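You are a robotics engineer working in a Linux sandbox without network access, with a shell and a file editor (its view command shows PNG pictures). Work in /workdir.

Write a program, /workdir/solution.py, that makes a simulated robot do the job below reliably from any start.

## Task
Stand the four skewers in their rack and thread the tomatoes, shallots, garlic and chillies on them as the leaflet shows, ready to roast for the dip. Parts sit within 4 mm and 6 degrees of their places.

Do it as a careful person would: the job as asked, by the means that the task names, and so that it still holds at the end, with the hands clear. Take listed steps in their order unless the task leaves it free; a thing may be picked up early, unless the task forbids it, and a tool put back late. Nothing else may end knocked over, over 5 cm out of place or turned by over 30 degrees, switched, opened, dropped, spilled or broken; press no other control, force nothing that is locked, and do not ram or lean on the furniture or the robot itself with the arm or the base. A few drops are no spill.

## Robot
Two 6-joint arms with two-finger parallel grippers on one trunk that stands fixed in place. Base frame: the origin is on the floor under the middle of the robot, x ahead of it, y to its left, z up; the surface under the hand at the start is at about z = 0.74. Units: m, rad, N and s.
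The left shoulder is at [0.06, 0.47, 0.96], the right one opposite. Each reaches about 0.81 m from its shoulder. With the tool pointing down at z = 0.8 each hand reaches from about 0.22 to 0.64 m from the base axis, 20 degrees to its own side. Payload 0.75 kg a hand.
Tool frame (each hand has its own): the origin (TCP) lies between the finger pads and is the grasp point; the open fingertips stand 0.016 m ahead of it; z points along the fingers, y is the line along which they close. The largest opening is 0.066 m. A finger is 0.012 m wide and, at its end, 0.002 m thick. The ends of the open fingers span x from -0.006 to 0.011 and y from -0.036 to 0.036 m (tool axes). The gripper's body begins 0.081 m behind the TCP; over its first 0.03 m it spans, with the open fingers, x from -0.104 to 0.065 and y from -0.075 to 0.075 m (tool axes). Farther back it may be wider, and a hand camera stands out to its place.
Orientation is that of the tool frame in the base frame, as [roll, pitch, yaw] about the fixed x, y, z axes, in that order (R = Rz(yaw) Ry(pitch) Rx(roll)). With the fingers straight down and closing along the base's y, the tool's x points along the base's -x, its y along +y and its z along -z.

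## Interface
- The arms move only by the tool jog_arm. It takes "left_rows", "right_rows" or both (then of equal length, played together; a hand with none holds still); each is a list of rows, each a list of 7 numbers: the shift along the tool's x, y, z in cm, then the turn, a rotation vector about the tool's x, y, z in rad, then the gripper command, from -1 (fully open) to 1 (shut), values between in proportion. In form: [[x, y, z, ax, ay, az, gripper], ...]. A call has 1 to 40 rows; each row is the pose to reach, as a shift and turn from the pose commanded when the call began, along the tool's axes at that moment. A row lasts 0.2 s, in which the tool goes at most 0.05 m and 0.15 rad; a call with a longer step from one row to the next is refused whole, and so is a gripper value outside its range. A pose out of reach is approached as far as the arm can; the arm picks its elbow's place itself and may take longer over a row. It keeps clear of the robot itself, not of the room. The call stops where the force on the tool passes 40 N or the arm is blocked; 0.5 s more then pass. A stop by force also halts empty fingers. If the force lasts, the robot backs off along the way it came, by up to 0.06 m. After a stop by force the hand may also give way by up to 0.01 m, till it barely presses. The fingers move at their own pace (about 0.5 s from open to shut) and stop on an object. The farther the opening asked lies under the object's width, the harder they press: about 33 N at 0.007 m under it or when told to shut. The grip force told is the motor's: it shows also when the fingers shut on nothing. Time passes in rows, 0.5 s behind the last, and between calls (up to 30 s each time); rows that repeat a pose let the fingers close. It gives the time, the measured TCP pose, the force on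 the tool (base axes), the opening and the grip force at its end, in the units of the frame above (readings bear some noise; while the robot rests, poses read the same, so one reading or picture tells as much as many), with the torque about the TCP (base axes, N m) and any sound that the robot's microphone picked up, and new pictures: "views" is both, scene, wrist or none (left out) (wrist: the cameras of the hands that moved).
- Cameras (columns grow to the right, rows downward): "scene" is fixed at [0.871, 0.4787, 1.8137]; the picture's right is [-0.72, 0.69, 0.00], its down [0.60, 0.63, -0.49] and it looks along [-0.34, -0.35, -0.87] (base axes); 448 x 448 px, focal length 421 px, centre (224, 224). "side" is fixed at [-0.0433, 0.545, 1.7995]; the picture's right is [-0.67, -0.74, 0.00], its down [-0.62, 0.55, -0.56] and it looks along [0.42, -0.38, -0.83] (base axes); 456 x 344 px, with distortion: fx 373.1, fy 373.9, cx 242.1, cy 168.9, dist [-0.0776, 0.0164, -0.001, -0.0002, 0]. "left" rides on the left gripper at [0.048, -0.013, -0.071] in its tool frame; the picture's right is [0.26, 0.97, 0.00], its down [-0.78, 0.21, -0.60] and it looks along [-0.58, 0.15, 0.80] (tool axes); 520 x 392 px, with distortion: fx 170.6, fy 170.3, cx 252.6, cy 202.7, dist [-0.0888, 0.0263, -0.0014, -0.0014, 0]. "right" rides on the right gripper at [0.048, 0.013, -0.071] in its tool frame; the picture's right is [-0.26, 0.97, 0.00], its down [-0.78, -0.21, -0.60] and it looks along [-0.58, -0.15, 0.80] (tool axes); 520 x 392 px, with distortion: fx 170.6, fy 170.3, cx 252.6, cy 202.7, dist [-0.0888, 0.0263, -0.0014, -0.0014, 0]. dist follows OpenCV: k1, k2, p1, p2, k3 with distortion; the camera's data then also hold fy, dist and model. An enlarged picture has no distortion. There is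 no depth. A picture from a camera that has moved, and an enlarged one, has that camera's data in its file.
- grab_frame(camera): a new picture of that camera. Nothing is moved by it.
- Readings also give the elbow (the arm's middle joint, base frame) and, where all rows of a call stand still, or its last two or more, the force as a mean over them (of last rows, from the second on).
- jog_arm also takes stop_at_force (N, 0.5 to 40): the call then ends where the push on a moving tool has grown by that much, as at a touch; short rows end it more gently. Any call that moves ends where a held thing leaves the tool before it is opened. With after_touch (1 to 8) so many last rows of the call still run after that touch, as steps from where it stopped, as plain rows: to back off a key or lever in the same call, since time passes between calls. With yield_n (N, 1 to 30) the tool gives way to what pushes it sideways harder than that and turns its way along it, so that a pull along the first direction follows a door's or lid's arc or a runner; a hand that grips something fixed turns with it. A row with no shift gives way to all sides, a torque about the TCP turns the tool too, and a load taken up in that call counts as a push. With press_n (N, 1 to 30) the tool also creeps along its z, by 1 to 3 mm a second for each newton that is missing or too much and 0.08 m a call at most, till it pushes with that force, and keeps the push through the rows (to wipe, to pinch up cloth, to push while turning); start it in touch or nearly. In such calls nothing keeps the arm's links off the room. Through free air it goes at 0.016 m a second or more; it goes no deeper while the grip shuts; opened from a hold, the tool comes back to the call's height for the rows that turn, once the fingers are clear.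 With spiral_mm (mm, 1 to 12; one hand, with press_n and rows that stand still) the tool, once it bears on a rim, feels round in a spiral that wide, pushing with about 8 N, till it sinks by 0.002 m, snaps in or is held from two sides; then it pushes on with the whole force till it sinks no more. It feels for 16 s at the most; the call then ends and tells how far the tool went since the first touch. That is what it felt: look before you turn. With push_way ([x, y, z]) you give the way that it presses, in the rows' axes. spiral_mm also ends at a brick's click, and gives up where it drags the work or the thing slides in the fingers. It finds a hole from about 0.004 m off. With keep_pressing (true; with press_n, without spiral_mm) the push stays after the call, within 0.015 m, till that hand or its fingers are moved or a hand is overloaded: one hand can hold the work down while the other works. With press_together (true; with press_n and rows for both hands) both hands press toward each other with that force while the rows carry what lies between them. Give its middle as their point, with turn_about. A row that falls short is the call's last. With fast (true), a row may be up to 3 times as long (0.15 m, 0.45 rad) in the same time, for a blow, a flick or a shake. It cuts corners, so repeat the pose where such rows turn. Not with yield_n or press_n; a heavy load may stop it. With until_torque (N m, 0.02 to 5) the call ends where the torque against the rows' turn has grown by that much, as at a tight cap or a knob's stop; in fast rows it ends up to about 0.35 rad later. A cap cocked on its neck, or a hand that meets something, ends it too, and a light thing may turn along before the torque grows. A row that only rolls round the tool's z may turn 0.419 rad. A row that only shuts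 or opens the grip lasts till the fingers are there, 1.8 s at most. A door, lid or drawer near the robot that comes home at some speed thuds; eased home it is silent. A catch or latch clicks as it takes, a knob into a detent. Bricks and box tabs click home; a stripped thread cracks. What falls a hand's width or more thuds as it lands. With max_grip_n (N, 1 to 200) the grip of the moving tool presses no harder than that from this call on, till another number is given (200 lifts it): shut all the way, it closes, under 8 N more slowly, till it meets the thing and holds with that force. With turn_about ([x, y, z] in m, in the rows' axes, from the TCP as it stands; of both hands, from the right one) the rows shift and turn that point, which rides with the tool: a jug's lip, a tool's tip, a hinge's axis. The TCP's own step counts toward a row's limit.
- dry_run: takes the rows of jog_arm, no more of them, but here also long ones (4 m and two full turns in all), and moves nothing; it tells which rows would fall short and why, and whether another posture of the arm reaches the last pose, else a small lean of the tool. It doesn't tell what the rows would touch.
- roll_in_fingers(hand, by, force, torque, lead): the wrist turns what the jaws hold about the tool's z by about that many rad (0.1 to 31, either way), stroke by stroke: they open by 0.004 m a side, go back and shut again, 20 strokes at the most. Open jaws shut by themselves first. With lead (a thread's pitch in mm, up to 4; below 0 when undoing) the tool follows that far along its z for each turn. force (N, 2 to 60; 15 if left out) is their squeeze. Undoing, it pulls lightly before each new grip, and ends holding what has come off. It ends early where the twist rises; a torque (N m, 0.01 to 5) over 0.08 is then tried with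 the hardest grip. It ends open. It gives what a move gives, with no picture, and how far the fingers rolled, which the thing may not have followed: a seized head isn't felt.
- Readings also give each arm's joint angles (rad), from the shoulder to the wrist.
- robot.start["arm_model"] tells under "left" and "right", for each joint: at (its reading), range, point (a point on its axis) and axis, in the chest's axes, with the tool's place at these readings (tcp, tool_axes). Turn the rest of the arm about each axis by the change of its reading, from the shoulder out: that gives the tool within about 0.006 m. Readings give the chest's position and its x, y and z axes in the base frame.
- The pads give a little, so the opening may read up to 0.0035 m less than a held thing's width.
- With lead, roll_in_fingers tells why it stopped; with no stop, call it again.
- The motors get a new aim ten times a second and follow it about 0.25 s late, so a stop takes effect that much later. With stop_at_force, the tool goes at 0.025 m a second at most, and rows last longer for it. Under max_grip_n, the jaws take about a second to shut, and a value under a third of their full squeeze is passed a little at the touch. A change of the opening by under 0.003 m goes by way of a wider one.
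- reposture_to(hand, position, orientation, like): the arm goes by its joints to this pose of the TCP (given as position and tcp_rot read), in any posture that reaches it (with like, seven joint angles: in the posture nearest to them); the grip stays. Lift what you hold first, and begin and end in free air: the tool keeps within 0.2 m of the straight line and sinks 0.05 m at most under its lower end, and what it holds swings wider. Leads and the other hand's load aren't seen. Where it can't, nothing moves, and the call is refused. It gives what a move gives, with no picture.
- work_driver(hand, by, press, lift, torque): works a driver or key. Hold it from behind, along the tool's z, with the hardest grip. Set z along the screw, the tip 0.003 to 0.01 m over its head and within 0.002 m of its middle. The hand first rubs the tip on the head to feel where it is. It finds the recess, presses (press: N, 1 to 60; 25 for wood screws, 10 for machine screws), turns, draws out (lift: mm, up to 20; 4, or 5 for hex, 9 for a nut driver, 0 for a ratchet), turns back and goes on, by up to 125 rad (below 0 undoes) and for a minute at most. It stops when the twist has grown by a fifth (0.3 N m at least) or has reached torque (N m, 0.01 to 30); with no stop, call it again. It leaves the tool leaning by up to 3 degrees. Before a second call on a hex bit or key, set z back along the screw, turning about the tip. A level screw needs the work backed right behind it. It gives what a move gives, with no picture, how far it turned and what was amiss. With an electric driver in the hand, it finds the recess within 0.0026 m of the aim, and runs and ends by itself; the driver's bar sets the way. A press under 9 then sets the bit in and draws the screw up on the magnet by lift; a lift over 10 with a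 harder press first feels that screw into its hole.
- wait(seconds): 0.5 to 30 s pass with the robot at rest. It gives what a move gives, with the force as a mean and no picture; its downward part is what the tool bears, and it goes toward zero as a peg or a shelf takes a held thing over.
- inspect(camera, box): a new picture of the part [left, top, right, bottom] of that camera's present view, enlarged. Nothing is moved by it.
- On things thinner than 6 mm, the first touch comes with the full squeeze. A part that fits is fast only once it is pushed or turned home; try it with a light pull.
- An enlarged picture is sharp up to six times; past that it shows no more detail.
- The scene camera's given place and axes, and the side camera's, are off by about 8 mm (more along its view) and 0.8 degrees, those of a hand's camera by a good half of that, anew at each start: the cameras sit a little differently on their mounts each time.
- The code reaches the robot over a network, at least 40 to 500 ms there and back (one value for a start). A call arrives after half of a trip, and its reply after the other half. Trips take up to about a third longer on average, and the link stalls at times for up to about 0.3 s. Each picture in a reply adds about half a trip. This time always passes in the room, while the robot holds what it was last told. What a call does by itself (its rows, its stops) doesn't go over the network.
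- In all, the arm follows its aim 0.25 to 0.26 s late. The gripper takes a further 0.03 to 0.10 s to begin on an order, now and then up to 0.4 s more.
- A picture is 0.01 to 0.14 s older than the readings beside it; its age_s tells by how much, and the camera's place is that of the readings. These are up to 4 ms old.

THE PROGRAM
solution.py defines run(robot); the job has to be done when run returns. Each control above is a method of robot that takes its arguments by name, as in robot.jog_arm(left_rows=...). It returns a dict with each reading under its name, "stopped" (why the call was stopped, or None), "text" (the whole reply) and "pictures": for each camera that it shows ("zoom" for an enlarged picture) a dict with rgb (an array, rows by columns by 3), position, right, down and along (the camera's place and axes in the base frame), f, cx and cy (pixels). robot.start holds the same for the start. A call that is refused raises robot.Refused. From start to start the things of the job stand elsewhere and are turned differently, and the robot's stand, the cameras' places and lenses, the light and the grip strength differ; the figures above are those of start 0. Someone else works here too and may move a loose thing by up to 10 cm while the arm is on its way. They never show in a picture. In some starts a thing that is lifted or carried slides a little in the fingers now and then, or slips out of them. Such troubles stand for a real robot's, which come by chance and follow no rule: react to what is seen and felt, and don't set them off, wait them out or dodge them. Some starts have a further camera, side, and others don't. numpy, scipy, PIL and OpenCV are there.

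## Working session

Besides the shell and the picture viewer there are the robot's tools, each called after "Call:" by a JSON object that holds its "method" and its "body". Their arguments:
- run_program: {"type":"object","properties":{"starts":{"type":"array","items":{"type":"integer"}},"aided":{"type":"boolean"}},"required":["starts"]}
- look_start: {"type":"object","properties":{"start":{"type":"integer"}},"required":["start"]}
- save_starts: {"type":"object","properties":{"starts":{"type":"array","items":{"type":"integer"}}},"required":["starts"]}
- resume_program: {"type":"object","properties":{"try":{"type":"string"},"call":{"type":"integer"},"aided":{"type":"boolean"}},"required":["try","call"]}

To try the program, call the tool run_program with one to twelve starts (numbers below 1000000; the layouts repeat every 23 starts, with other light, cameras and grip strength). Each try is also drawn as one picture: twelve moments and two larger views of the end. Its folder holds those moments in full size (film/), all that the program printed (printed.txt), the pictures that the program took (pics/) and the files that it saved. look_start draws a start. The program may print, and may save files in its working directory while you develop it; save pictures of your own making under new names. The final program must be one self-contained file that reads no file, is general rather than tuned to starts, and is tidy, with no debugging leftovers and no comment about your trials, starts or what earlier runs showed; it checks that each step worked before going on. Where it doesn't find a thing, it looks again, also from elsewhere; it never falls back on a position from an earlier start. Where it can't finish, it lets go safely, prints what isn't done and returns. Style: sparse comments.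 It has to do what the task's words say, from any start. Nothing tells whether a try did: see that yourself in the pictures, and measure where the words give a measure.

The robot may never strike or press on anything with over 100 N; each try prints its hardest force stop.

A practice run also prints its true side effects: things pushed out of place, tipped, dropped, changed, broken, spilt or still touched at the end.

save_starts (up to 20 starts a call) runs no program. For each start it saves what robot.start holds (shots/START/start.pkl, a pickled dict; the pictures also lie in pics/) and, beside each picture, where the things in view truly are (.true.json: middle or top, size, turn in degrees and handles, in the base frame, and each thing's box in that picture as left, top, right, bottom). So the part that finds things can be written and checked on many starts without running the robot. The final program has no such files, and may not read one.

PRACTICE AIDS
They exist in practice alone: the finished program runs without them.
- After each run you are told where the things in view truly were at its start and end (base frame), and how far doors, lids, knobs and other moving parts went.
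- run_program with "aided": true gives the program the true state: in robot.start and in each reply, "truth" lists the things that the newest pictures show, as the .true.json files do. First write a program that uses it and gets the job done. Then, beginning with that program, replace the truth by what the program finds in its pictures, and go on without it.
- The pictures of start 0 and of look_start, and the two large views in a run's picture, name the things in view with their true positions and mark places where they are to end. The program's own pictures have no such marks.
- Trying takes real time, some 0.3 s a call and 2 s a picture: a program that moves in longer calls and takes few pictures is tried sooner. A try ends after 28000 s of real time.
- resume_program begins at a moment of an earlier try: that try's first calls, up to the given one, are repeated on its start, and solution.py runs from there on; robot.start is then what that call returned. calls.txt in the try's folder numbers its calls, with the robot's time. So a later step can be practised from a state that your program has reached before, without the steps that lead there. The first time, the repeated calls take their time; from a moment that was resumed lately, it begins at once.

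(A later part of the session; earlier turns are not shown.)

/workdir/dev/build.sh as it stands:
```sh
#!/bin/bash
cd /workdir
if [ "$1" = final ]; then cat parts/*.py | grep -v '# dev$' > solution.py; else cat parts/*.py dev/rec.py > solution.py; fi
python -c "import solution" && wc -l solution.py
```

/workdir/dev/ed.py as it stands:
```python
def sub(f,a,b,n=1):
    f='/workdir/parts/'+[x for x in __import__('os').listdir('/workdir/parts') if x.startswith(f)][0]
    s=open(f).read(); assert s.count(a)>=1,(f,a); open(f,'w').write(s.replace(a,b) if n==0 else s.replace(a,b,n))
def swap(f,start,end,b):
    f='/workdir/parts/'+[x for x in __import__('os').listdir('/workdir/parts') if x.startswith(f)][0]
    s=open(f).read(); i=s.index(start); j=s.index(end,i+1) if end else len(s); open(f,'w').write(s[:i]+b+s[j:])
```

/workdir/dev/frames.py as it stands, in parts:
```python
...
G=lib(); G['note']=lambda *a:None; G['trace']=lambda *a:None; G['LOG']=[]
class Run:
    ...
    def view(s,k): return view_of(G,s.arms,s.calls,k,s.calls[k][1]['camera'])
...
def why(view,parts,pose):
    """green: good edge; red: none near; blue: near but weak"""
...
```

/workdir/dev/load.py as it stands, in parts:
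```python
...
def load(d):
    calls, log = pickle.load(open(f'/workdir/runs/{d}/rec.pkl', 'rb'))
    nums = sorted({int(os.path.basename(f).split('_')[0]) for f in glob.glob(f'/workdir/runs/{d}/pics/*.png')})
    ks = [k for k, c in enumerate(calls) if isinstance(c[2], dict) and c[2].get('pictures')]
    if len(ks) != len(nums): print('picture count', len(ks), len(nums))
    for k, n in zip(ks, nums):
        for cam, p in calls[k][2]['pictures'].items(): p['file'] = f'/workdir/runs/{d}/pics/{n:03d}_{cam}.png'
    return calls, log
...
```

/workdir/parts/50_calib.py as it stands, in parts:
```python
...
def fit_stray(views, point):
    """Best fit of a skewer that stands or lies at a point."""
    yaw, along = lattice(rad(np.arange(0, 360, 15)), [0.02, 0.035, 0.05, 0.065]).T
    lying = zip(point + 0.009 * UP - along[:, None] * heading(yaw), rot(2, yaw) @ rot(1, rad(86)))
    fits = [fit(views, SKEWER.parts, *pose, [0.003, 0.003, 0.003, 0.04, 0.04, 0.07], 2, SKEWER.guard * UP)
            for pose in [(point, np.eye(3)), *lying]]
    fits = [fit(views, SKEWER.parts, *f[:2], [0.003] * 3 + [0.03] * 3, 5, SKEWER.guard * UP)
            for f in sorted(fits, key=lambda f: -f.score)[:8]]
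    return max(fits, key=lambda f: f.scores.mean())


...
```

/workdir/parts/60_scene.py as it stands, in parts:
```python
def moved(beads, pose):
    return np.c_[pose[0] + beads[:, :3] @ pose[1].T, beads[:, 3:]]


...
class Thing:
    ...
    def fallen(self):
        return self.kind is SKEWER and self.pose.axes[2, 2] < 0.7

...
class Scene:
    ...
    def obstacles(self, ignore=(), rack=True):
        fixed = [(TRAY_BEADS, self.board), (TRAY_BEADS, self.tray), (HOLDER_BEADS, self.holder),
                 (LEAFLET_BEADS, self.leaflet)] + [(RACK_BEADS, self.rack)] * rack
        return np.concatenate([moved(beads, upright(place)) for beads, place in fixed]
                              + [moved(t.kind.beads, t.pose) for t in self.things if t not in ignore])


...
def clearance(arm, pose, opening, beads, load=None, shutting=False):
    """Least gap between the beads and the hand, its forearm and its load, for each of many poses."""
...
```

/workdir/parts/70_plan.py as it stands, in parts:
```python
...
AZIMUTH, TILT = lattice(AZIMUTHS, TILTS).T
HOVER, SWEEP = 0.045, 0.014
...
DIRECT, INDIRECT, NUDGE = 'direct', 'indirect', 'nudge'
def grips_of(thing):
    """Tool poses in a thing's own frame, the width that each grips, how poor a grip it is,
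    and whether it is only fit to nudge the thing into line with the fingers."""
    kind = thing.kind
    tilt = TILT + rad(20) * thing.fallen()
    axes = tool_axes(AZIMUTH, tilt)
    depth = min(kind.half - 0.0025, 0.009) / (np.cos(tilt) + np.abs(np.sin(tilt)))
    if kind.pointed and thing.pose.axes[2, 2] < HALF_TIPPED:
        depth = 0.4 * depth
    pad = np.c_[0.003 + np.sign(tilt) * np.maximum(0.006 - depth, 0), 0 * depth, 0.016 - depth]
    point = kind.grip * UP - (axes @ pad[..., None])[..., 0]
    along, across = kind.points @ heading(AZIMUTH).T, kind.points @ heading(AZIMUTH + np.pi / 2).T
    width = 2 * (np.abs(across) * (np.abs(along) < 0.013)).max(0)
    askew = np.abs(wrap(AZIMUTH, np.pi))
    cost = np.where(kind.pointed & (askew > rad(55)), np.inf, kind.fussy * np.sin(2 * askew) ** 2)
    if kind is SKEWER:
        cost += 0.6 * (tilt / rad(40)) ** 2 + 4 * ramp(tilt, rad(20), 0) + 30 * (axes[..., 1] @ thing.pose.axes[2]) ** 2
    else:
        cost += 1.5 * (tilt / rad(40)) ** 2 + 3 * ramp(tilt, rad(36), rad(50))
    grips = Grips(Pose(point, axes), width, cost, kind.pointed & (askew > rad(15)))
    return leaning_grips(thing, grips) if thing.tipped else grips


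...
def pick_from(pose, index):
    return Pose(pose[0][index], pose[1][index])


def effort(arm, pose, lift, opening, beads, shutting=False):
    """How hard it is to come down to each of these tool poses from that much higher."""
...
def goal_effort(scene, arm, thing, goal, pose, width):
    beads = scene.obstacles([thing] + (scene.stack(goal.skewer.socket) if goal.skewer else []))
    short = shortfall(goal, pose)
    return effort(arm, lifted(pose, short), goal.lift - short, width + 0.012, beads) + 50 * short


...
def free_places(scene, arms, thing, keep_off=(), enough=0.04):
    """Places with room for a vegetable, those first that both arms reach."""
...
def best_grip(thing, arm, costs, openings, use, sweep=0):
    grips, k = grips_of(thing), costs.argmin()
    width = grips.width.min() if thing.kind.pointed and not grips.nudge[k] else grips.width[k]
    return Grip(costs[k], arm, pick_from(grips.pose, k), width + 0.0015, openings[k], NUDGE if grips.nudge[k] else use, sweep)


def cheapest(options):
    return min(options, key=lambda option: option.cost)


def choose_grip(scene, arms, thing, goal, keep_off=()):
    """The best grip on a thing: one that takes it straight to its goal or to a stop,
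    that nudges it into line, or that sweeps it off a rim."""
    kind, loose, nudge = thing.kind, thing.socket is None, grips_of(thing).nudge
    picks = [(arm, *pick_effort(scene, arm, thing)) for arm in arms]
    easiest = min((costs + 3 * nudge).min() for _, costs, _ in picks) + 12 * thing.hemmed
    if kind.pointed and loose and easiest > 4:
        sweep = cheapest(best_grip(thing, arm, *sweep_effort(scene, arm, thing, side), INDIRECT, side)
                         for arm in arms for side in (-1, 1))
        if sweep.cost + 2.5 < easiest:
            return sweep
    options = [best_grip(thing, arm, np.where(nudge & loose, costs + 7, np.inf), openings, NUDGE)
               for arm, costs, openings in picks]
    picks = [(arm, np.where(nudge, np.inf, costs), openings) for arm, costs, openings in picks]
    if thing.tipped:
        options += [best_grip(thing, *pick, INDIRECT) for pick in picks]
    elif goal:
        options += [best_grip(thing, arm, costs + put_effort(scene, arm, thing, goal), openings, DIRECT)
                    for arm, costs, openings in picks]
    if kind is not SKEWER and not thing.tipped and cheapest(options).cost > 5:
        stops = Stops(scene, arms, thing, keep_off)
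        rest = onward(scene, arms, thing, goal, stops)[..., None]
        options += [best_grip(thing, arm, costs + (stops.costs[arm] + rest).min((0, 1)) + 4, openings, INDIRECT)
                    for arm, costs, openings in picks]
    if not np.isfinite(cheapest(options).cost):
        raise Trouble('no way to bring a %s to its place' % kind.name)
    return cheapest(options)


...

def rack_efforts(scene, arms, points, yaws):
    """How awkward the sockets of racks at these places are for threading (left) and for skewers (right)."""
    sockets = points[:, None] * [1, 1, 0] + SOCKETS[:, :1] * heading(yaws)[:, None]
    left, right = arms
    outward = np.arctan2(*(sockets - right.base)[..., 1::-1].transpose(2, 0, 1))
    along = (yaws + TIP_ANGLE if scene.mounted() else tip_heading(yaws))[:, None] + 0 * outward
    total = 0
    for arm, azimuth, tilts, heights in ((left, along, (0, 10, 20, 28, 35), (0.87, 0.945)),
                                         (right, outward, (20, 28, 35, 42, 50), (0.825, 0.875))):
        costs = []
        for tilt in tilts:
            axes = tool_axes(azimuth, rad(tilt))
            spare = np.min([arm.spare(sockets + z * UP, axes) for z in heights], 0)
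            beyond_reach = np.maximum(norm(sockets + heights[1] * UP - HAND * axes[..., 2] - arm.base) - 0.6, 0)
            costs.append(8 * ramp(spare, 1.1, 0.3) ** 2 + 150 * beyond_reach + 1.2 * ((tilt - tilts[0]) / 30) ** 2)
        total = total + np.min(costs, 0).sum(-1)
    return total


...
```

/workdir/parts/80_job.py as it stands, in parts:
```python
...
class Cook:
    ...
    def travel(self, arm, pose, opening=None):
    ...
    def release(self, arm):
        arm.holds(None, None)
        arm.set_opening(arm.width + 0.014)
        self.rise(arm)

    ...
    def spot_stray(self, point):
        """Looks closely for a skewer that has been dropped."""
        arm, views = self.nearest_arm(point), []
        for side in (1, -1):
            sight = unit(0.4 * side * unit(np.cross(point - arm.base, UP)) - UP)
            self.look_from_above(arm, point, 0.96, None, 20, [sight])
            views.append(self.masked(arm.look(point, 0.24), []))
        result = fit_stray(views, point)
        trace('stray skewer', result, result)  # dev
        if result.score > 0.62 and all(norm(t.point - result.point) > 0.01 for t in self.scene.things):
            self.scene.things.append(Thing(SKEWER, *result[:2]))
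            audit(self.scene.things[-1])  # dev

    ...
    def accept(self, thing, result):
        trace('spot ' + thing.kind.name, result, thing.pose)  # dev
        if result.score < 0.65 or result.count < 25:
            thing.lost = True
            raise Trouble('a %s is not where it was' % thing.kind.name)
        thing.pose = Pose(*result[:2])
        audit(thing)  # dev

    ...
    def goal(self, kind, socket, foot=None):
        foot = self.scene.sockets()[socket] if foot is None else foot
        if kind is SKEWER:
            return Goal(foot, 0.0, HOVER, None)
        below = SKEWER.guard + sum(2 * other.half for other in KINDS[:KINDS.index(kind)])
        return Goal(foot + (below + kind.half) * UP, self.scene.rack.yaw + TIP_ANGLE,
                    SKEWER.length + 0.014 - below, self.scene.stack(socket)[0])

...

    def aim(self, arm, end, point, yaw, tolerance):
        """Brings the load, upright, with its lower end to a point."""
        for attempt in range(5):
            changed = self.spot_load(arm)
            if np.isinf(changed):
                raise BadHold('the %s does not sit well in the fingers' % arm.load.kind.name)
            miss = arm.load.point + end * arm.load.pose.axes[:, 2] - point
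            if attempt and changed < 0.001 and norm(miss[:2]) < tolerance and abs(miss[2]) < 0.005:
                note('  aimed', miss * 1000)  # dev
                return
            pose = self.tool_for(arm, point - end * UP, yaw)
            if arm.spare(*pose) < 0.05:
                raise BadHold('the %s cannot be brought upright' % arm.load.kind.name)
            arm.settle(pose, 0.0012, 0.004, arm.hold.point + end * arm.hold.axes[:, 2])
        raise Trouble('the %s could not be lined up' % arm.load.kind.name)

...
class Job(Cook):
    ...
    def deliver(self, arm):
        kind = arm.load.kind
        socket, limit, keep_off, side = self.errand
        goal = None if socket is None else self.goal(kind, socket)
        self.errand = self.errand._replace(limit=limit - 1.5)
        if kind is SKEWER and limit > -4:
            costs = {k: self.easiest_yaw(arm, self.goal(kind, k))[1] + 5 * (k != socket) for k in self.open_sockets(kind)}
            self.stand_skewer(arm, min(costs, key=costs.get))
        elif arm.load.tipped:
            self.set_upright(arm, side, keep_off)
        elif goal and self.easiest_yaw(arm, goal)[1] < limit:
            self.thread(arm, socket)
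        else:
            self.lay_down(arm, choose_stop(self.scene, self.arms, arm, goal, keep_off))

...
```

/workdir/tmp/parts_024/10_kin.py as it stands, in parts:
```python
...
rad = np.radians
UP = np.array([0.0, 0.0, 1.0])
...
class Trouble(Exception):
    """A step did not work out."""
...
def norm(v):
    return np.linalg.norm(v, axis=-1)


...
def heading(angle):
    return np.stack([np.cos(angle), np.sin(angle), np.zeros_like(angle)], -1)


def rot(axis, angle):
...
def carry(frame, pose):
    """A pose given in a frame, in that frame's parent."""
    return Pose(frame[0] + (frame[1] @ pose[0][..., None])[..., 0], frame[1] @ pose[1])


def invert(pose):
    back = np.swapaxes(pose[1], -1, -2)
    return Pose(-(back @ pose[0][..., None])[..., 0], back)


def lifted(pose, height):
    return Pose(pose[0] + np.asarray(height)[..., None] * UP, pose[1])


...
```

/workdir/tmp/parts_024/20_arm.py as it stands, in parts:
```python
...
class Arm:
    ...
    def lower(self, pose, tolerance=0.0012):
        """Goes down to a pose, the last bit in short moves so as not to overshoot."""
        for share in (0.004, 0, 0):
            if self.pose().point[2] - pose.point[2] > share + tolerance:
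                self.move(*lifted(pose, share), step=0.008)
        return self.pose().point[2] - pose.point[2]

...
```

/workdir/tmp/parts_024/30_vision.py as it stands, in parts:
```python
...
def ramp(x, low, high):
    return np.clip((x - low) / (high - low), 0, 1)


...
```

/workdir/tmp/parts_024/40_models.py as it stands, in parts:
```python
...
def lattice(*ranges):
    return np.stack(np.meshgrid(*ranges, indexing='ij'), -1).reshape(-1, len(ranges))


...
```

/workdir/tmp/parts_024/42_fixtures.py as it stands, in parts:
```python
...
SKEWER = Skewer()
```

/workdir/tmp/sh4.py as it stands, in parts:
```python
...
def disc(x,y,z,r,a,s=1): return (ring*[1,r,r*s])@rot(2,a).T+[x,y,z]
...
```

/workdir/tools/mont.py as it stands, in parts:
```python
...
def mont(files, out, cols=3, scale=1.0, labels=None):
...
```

```bash
cd /workdir; dev/build.sh; for s in 0 2 5 6 7 9 10; do echo "== $s"; grep "DROP\|TROUBLE\|stray\|^[0-9]* skewer.* [0-9.]* direct 0 \([2-9]\|[1-9][0-9]\)" runs/026_start$s/log.txt | grep -v "~stray skewer 0\.[0-3]\|lost its load" | sed 's/  */ /g; s/0\.0\b/0/g; s/x1.000 \[0 0 0\] \[0 0 0\]//; s/; the commanded.*//' | uniq -c -f1| cut -c5-120 | head -14; done
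```

```text
2410 solution.py
== 0
  1 114 DROP skewer [0.389 -0.0156 0.877]
  1 182 ~stray skewer 0.66/275 (0.9 0.6)  | vs true [ 0 1 -1] yaw 0 tilt 82/84
  1 182 skewer [0.41 -0.0547 0.743] 3 right 20.8 direct 0 11.1 359.9
  1 267 DROP skewer [0.484 -0.0947 0.901]
  1 335 ~stray skewer 0.79/285 (0.9 0.7)  | vs true [0 1 1] yaw 0 tilt 83/84
  1 335 skewer [0.495 -0.0842 0.746] 1 left 59.7 direct 0 57.3 566.9
  1 338 TROUBLE stopped in row 33 (left hand): the force on the tool passed its limit at 40 N (the readings are from
  1 340 skewer [0.495 -0.0842 0.746] 1 left 59.7 direct 0 58.0 663.2
  1 342 TROUBLE the left hand did not get where it was sent
  1 344 skewer [0.495 -0.0842 0.746] 1 left 59.7 direct 0 59.0 668.7
  1 353 TROUBLE the fingers did not get down to the skewer
  1 355 skewer [0.494 -0.0875 0.745] 1 left 53.7 direct 0 60.6 684.0
  1 365 TROUBLE the left hand did not get where it was sent
  1 367 skewer [0.494 -0.0877 0.745] 1 left 54.0 direct 0 62.3 700.7
== 2
  1 119 DROP skewer [0.435 -0.068 0.943]
  1 187 ~stray skewer 0.65/272 (0.8 0.4)  | vs true [ 2 7 -1] yaw 0 tilt 82/83
  1 187 skewer [0.451 -0.0211 0.746] 2 left 27.4 direct 0 19.7 293.6
  1 195 TROUBLE the fingers did not get down to the skewer
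  1 197 skewer [0.452 -0.0206 0.746] 2 left 13.1 direct 0 20.7 394.8
  1 203 TROUBLE the fingers did not get down to the skewer
  1 205 skewer [0.449 -0.0225 0.744] 2 left 42.8 direct 0 20.8 405.0
  1 276 DROP skewer [0.488 -0.185 0.825]
  1 345 ~stray skewer 0.65/291 (0.9 0.5)  | vs true [3 8 2] yaw 0 tilt 83/84
 14 345 TROUBLE no way to bring a skewer to its place
  1 437 ~stray skewer 0.64/277 (0.8 0.6)  | vs true [3 8 2] yaw -0 tilt 83/84
  8 437 TROUBLE no way to bring a skewer to its place
== 5
  1 137 DROP skewer [0.415 -0.0948 0.906]
  1 205 ~stray skewer 0.58/276 (0.7 0.5) 
  1 218 ~stray skewer 0.40/282 (0.4 0.5) 
  1 336 ~stray skewer 0.60/268 (0.8 0.4) 
  1 408 ~stray skewer 0.52/269 (0.7 0.2) 
== 6
  1 127 DROP skewer [0.533 -0.17 0.946]
  1 207 ~stray skewer 0.42/278 (0.3 0) 
  1 352 ~stray skewer 0.64/266 (0.7 0.4)  | vs true [ -4 6 -10] yaw 0 tilt 92/90
  1 352 skewer [0.513 -0.18 0.753] 3 right 23.7 direct 0 4.1 747.3
  1 360 TROUBLE the fingers missed the skewer
  1 362 skewer [0.515 -0.182 0.753] 3 right 30.1 direct 0 6.5 773.3
  1 369 TROUBLE the fingers missed the skewer
  1 371 skewer [0.518 -0.185 0.753] 3 right 36.7 direct 0 7.9 786.2
  1 377 TROUBLE the fingers did not get down to the skewer
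  1 379 skewer [0.52 -0.188 0.752] 3 right 38.0 direct 0 11.7 796.9
  1 381 TROUBLE a skewer is not where it was
  1 447 ~stray skewer 0.63/270 (0.7 0.4)  | vs true [ 0 -2 -7] yaw -0 tilt 92/93
  1 447 skewer [0.517 -0.188 0.754] 3 right 29.4 direct 0 10.2 954.6
  1 450 TROUBLE a skewer is not where it was
== 7
  1 118 DROP skewer [0.584 -0.234 0.79]
  1 244 DROP skewer [0.573 -0.181 0.828]
  1 318 ~stray skewer 0.44/289 (0.5 0.3) 
  1 387 ~stray skewer 0.42/289 (0.4 0.3) 
  1 452 ~stray skewer 0.40/287 (0.4 0.3) 
  1 456 ~stray skewer 0.44/282 (0 0.2) 
== 9
  1 78 TROUBLE the fingers missed the rack
  1 135 DROP skewer [0.508 -0.305 0.846]
  1 140 TROUBLE the right hand did not get where it was sent
  4 147 TROUBLE the skewer does not sit well in the fingers
  1 178 TROUBLE a skewer is not where it was
  1 243 ~stray skewer 0.73/287 (0.8 0.5)  | vs true [-4 0 3] yaw -0 tilt 83/84
  1 243 skewer [0.275 0.0544 0.748] 1 right 35.1 direct 0 2.1 482.6
  1 301 DROP skewer [0.522 -0.182 0.789]
== 10
  1 176 DROP skewer [0.554 -0.122 0.842]
  1 244 ~stray skewer 0.68/287 (0.9 0.6)  | vs true [-1 -3 4] yaw 0 tilt 82/84
 14 244 TROUBLE no way to bring a skewer to its place
  1 415 ~stray skewer 0.65/286 (0.8 0.7)  | vs true [ 1 0 -2] yaw -0 tilt 87/84
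 11 415 TROUBLE no way to bring a skewer to its place
```

```bash
cd /workdir && cat > tmp/t65.py <<'EOF'
import sys,time; sys.path.insert(0,'/workdir/dev')
from frames import *
ims=[];names=[]
for d,k in (('026_start0',182),('026_start2',345),('026_start5',205),('026_start6',352),('026_start7',318),('026_start10',244)):
    r=Run(d); t=[t for t in r.traces if t[0]==k][-1]; v=r.view(k)
    ims.append(why(v,G['SKEWER'].parts,t[2])); names.append('%s %s'%(d[4:],t[2].scores.round(2)))
mont(ims,'/workdir/tmp/a.png',3,0.9,names)
EOF
python tmp/t65.py
```

```text
(no output)
```

View /workdir/tmp/a.png

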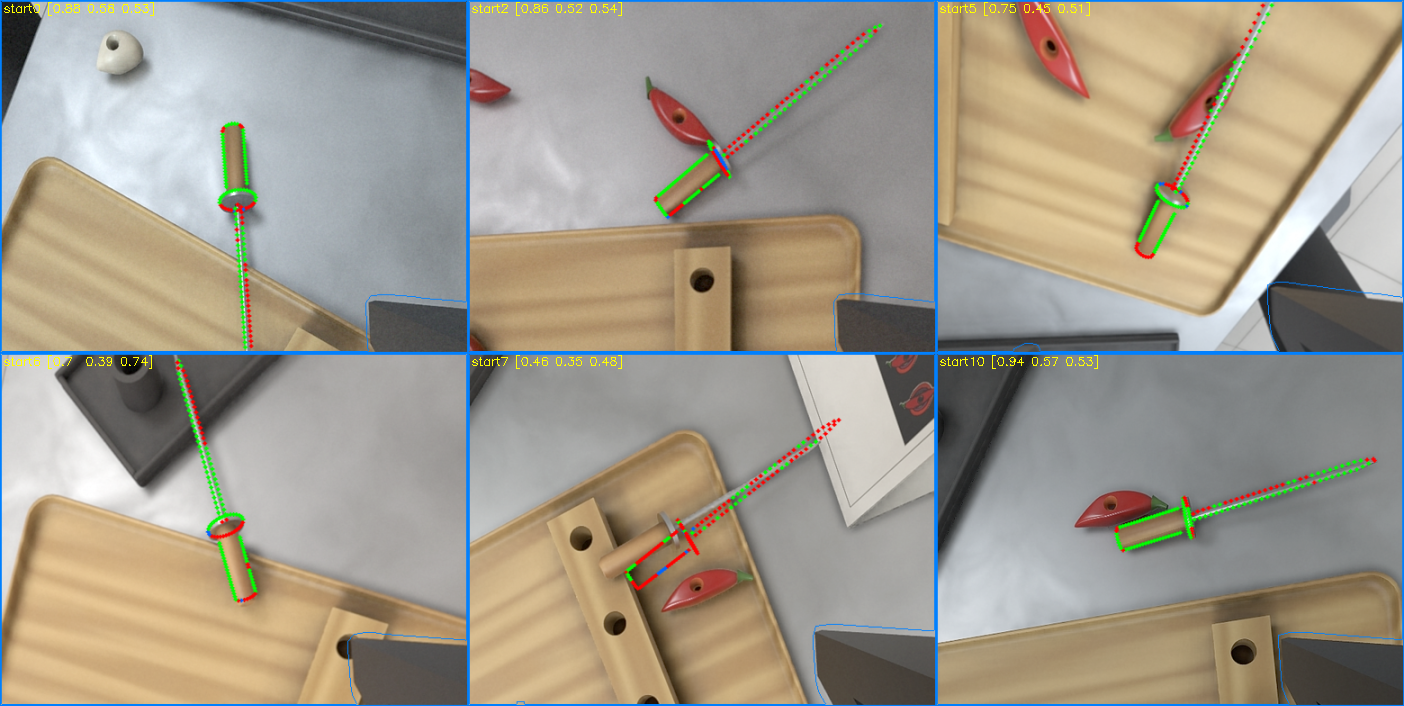

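```bash
cd /workdir && python - <<'EOF'
import sys; sys.path.insert(0,'dev')
from ed import *
sub('70', "    tilt = TILT + rad(20) * thing.fallen()\n", "    tilt = 1.3 * TILT + rad(50) if thing.fallen() else TILT\n")
sub('70', "/ (np.cos(tilt) + np.abs(np.sin(tilt)))", "/ (np.abs(np.cos(tilt)) + np.abs(np.sin(tilt)))")
sub('70', """    return effort(arm, lifted(pose, short), goal.lift - short, width + 0.012, beads) + 50 * short
""", """    level = pose.axes[..., 2, 2] > -0.4
    return effort(arm, lifted(pose, short), goal.lift - short, width + 0.012, beads) + 50 * short + 30 * level
""")
sub('70', """    if thing.tipped:
        options += [best_grip(thing, *pick, INDIRECT) for pick in picks]
    elif goal:
""", """    if thing.tipped or thing.fallen():
        options += [best_grip(thing, arm, costs + 5 * thing.fallen(), openings, INDIRECT) for arm, costs, openings in picks]
    if goal and not thing.tipped:
""")
sub('70', "    if not np.isfinite(cheapest(options).cost):", "    if cheapest(options).cost > 45:")
sub('70', "def rack_efforts(", '''def choose_turn(scene, arms, arm):
    """The tool pose that lays a fallen skewer down in the open with its tip towards the arm."""
    skewer = arm.load
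    places = free_places(scene, arms, skewer, (), 0.08)
    place, turn = lattice(np.arange(len(places)), np.arange(-2, 3)).T
    yaws = np.arctan2(*(arm.base - places[place]).T[1::-1]) + 0.4 * turn
    axes = rot(2, yaws - np.arctan2(*skewer.pose.axes[1::-1, 2])) @ skewer.pose.axes
    feet = places[place] - SKEWER.grip * heading(yaws) - (axes[:, 2] @ SKEWER.disc.T).min(-1)[:, None] * UP
    poses = carry((feet, axes), invert(arm.hold))
    beads = scene.obstacles([skewer])
    gaps = clearance(arm, lifted(poses, 0.01), 0.02, beads, moved(SKEWER.beads, arm.hold))
    cost = effort(arm, poses, HOVER, 0.02, beads) + 0.3 * turn ** 2 + 0.1 * place + 10 * ramp(gaps, 0.008, 0)
    if not np.isfinite(cost.min()):
        raise Trouble('no place in reach to turn a skewer round')
    return pick_from(poses, cost.argmin())


def rack_efforts(''')
sub('80', "    def aim(self, arm, end, point, yaw, tolerance):", '''    def turn_round(self, arm):
        pose = choose_turn(self.scene, self.arms, arm)
        self.travel(arm, lifted(pose, HOVER))
        arm.lower(lifted(pose, 0.002))
        self.release(arm)

    def aim(self, arm, end, point, yaw, tolerance):''')
sub('80', "        if kind is SKEWER and limit > -4:\n", "        if arm.load.fallen() and limit <= 0:\n            self.turn_round(arm)\n        elif kind is SKEWER and limit > -4:\n")
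sub('80', "if result.score > 0.62 and all(", "if result.score > 0.51 and all(")
sub('50', """    yaw, along = lattice(rad(np.arange(0, 360, 15)), [0.02, 0.035, 0.05, 0.065]).T
    lying = zip(point + 0.009 * UP - along[:, None] * heading(yaw), rot(2, yaw) @ rot(1, rad(86)))
""", """    yaw, along, propped = lattice(rad(np.arange(0, 360, 15)), [0.02, 0.035, 0.05, 0.065], [0, 1]).T
    feet = point + (0.008 + 0.017 * propped[:, None]) * UP - along[:, None] * heading(yaw)
    lying = zip(feet, rot(2, yaw) @ rot(1, rad(85 + 12 * propped)))
""")
sub('80', "        if result.score < 0.65 or result.count < 25:\n            thing.lost", "        if result.score < (0.52 if thing.fallen() else 0.65) or result.count < 25:\n            thing.lost")
EOF
grep -h "^[0-9]* \(tomato\|shallot\|garlic\|chilli\|skewer\) \[" runs/022_*/log.txt runs/024_*/log.txt runs/021_*/log.txt runs/023_*/log.txt | awk '{if ($(NF-1)>14) print $2,$(NF-2),$(NF-1)}' | sort -k3 -n | tail -12 | tr '\n' ';'
cat > tmp/t66.py <<'EOF'
import sys,time; sys.path.insert(0,'/workdir/dev')
from frames import *
import re
for d,k in (('026_start5',205),('026_start6',352),('026_start7',318),('026_start7',387),('026_start5',218)):
    r=Run(d); ks=[j for j in range(k-6,k+1) if r.calls[j][0]=='inspect'][-2:]; vs=[r.view(j) for j in ks]
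    L=[l for l in open('runs/%s/log.txt'%d) if 'peak' in l and k-20<int(l.split()[0])<k]
    t=[t for t in r.traces if t[0]==k][-1][2]
    P=[np.array(l.split('[')[1].split(']')[0].split(),float) for l in L]; p=min(P,key=lambda p:np.linalg.norm(p-t.point-0.04*t.axes[:,2]))+[0,0,0.745]*np.array(1)
    p[2]=0.745
    t0=time.time(); f=G['fit_stray'](vs,p); tr=[x for x in r.calls[k][2]['truth'] if x['name']=='skewer' and x['tilt']>30]
    print(d,k,round(f.score,2),f.scores.round(2),[(np.round((f.point+0.081*f.axes[:,2]-x['centre'])*1000),x['tilt']) for x in tr],np.degrees(np.arccos(f.axes[2,2])).round(),round(time.time()-t0))
EOF
python tmp/t66.py
```

```text
garlic nudge 15.7;chilli 1 16.0;chilli 0 16.1;chilli nudge 16.1;garlic 0 17.4;garlic nudge 17.4;garlic nudge 17.5;garlic nudge 17.5;garlic nudge 17.6;garlic 0 21.3;chilli nudge 23.5;garlic nudge 24.0;026_start5 205 0.63 [0.81 0.55 0.55] [(array([-0.,  0., -0.]), 84)] 83.0 7
026_start6 352 0.66 [0.73 0.46 0.71] [(array([-3.,  4., -9.]), 90)] 94.0 7
026_start7 318 0.65 [0.7  0.54 0.67] [(array([ 6., -4.,  2.]), 99)] 99.0 7
026_start7 387 0.62 [0.63 0.37 0.75] [(array([ 6., -4.,  1.]), 99)] 99.0 7
026_start5 218 0.4 [0.44 0.54 0.3 ] [(array([140.,  87.,  -0.]), 84)] 88.0 7
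```

```bash
cd /workdir && ls && ls dev parts && cat dev/build.sh && wc -l parts/*.py
```

```text
dev
parts
pics
runs
shots
solution.py
start0
tmp
tools
dev:
build.sh
drop.py
ed.py
exp1.py
exp2.py
exp3.py
exp4.py
frames.py
lg.sh
load.py
rec.py
replay.py
survey.py

parts:
10_kin.py
20_arm.py
30_vision.py
40_models.py
41_shapes.py
42_fixtures.py
50_calib.py
55_layout.py
60_scene.py
70_plan.py
80_job.py
#!/bin/bash
cd /workdir
if [ "$1" = final ]; then cat parts/*.py | grep -v '# dev$' > solution.py; else cat parts/*.py dev/rec.py > solution.py; fi
python -c "import solution" && wc -l solution.py
   106 parts/10_kin.py
   205 parts/20_arm.py
   289 parts/30_vision.py
    61 parts/40_models.py
    18 parts/41_shapes.py
    32 parts/42_fixtures.py
   174 parts/50_calib.py
   117 parts/55_layout.py
   162 parts/60_scene.py
   392 parts/70_plan.py
   825 parts/80_job.py
  2381 total
```

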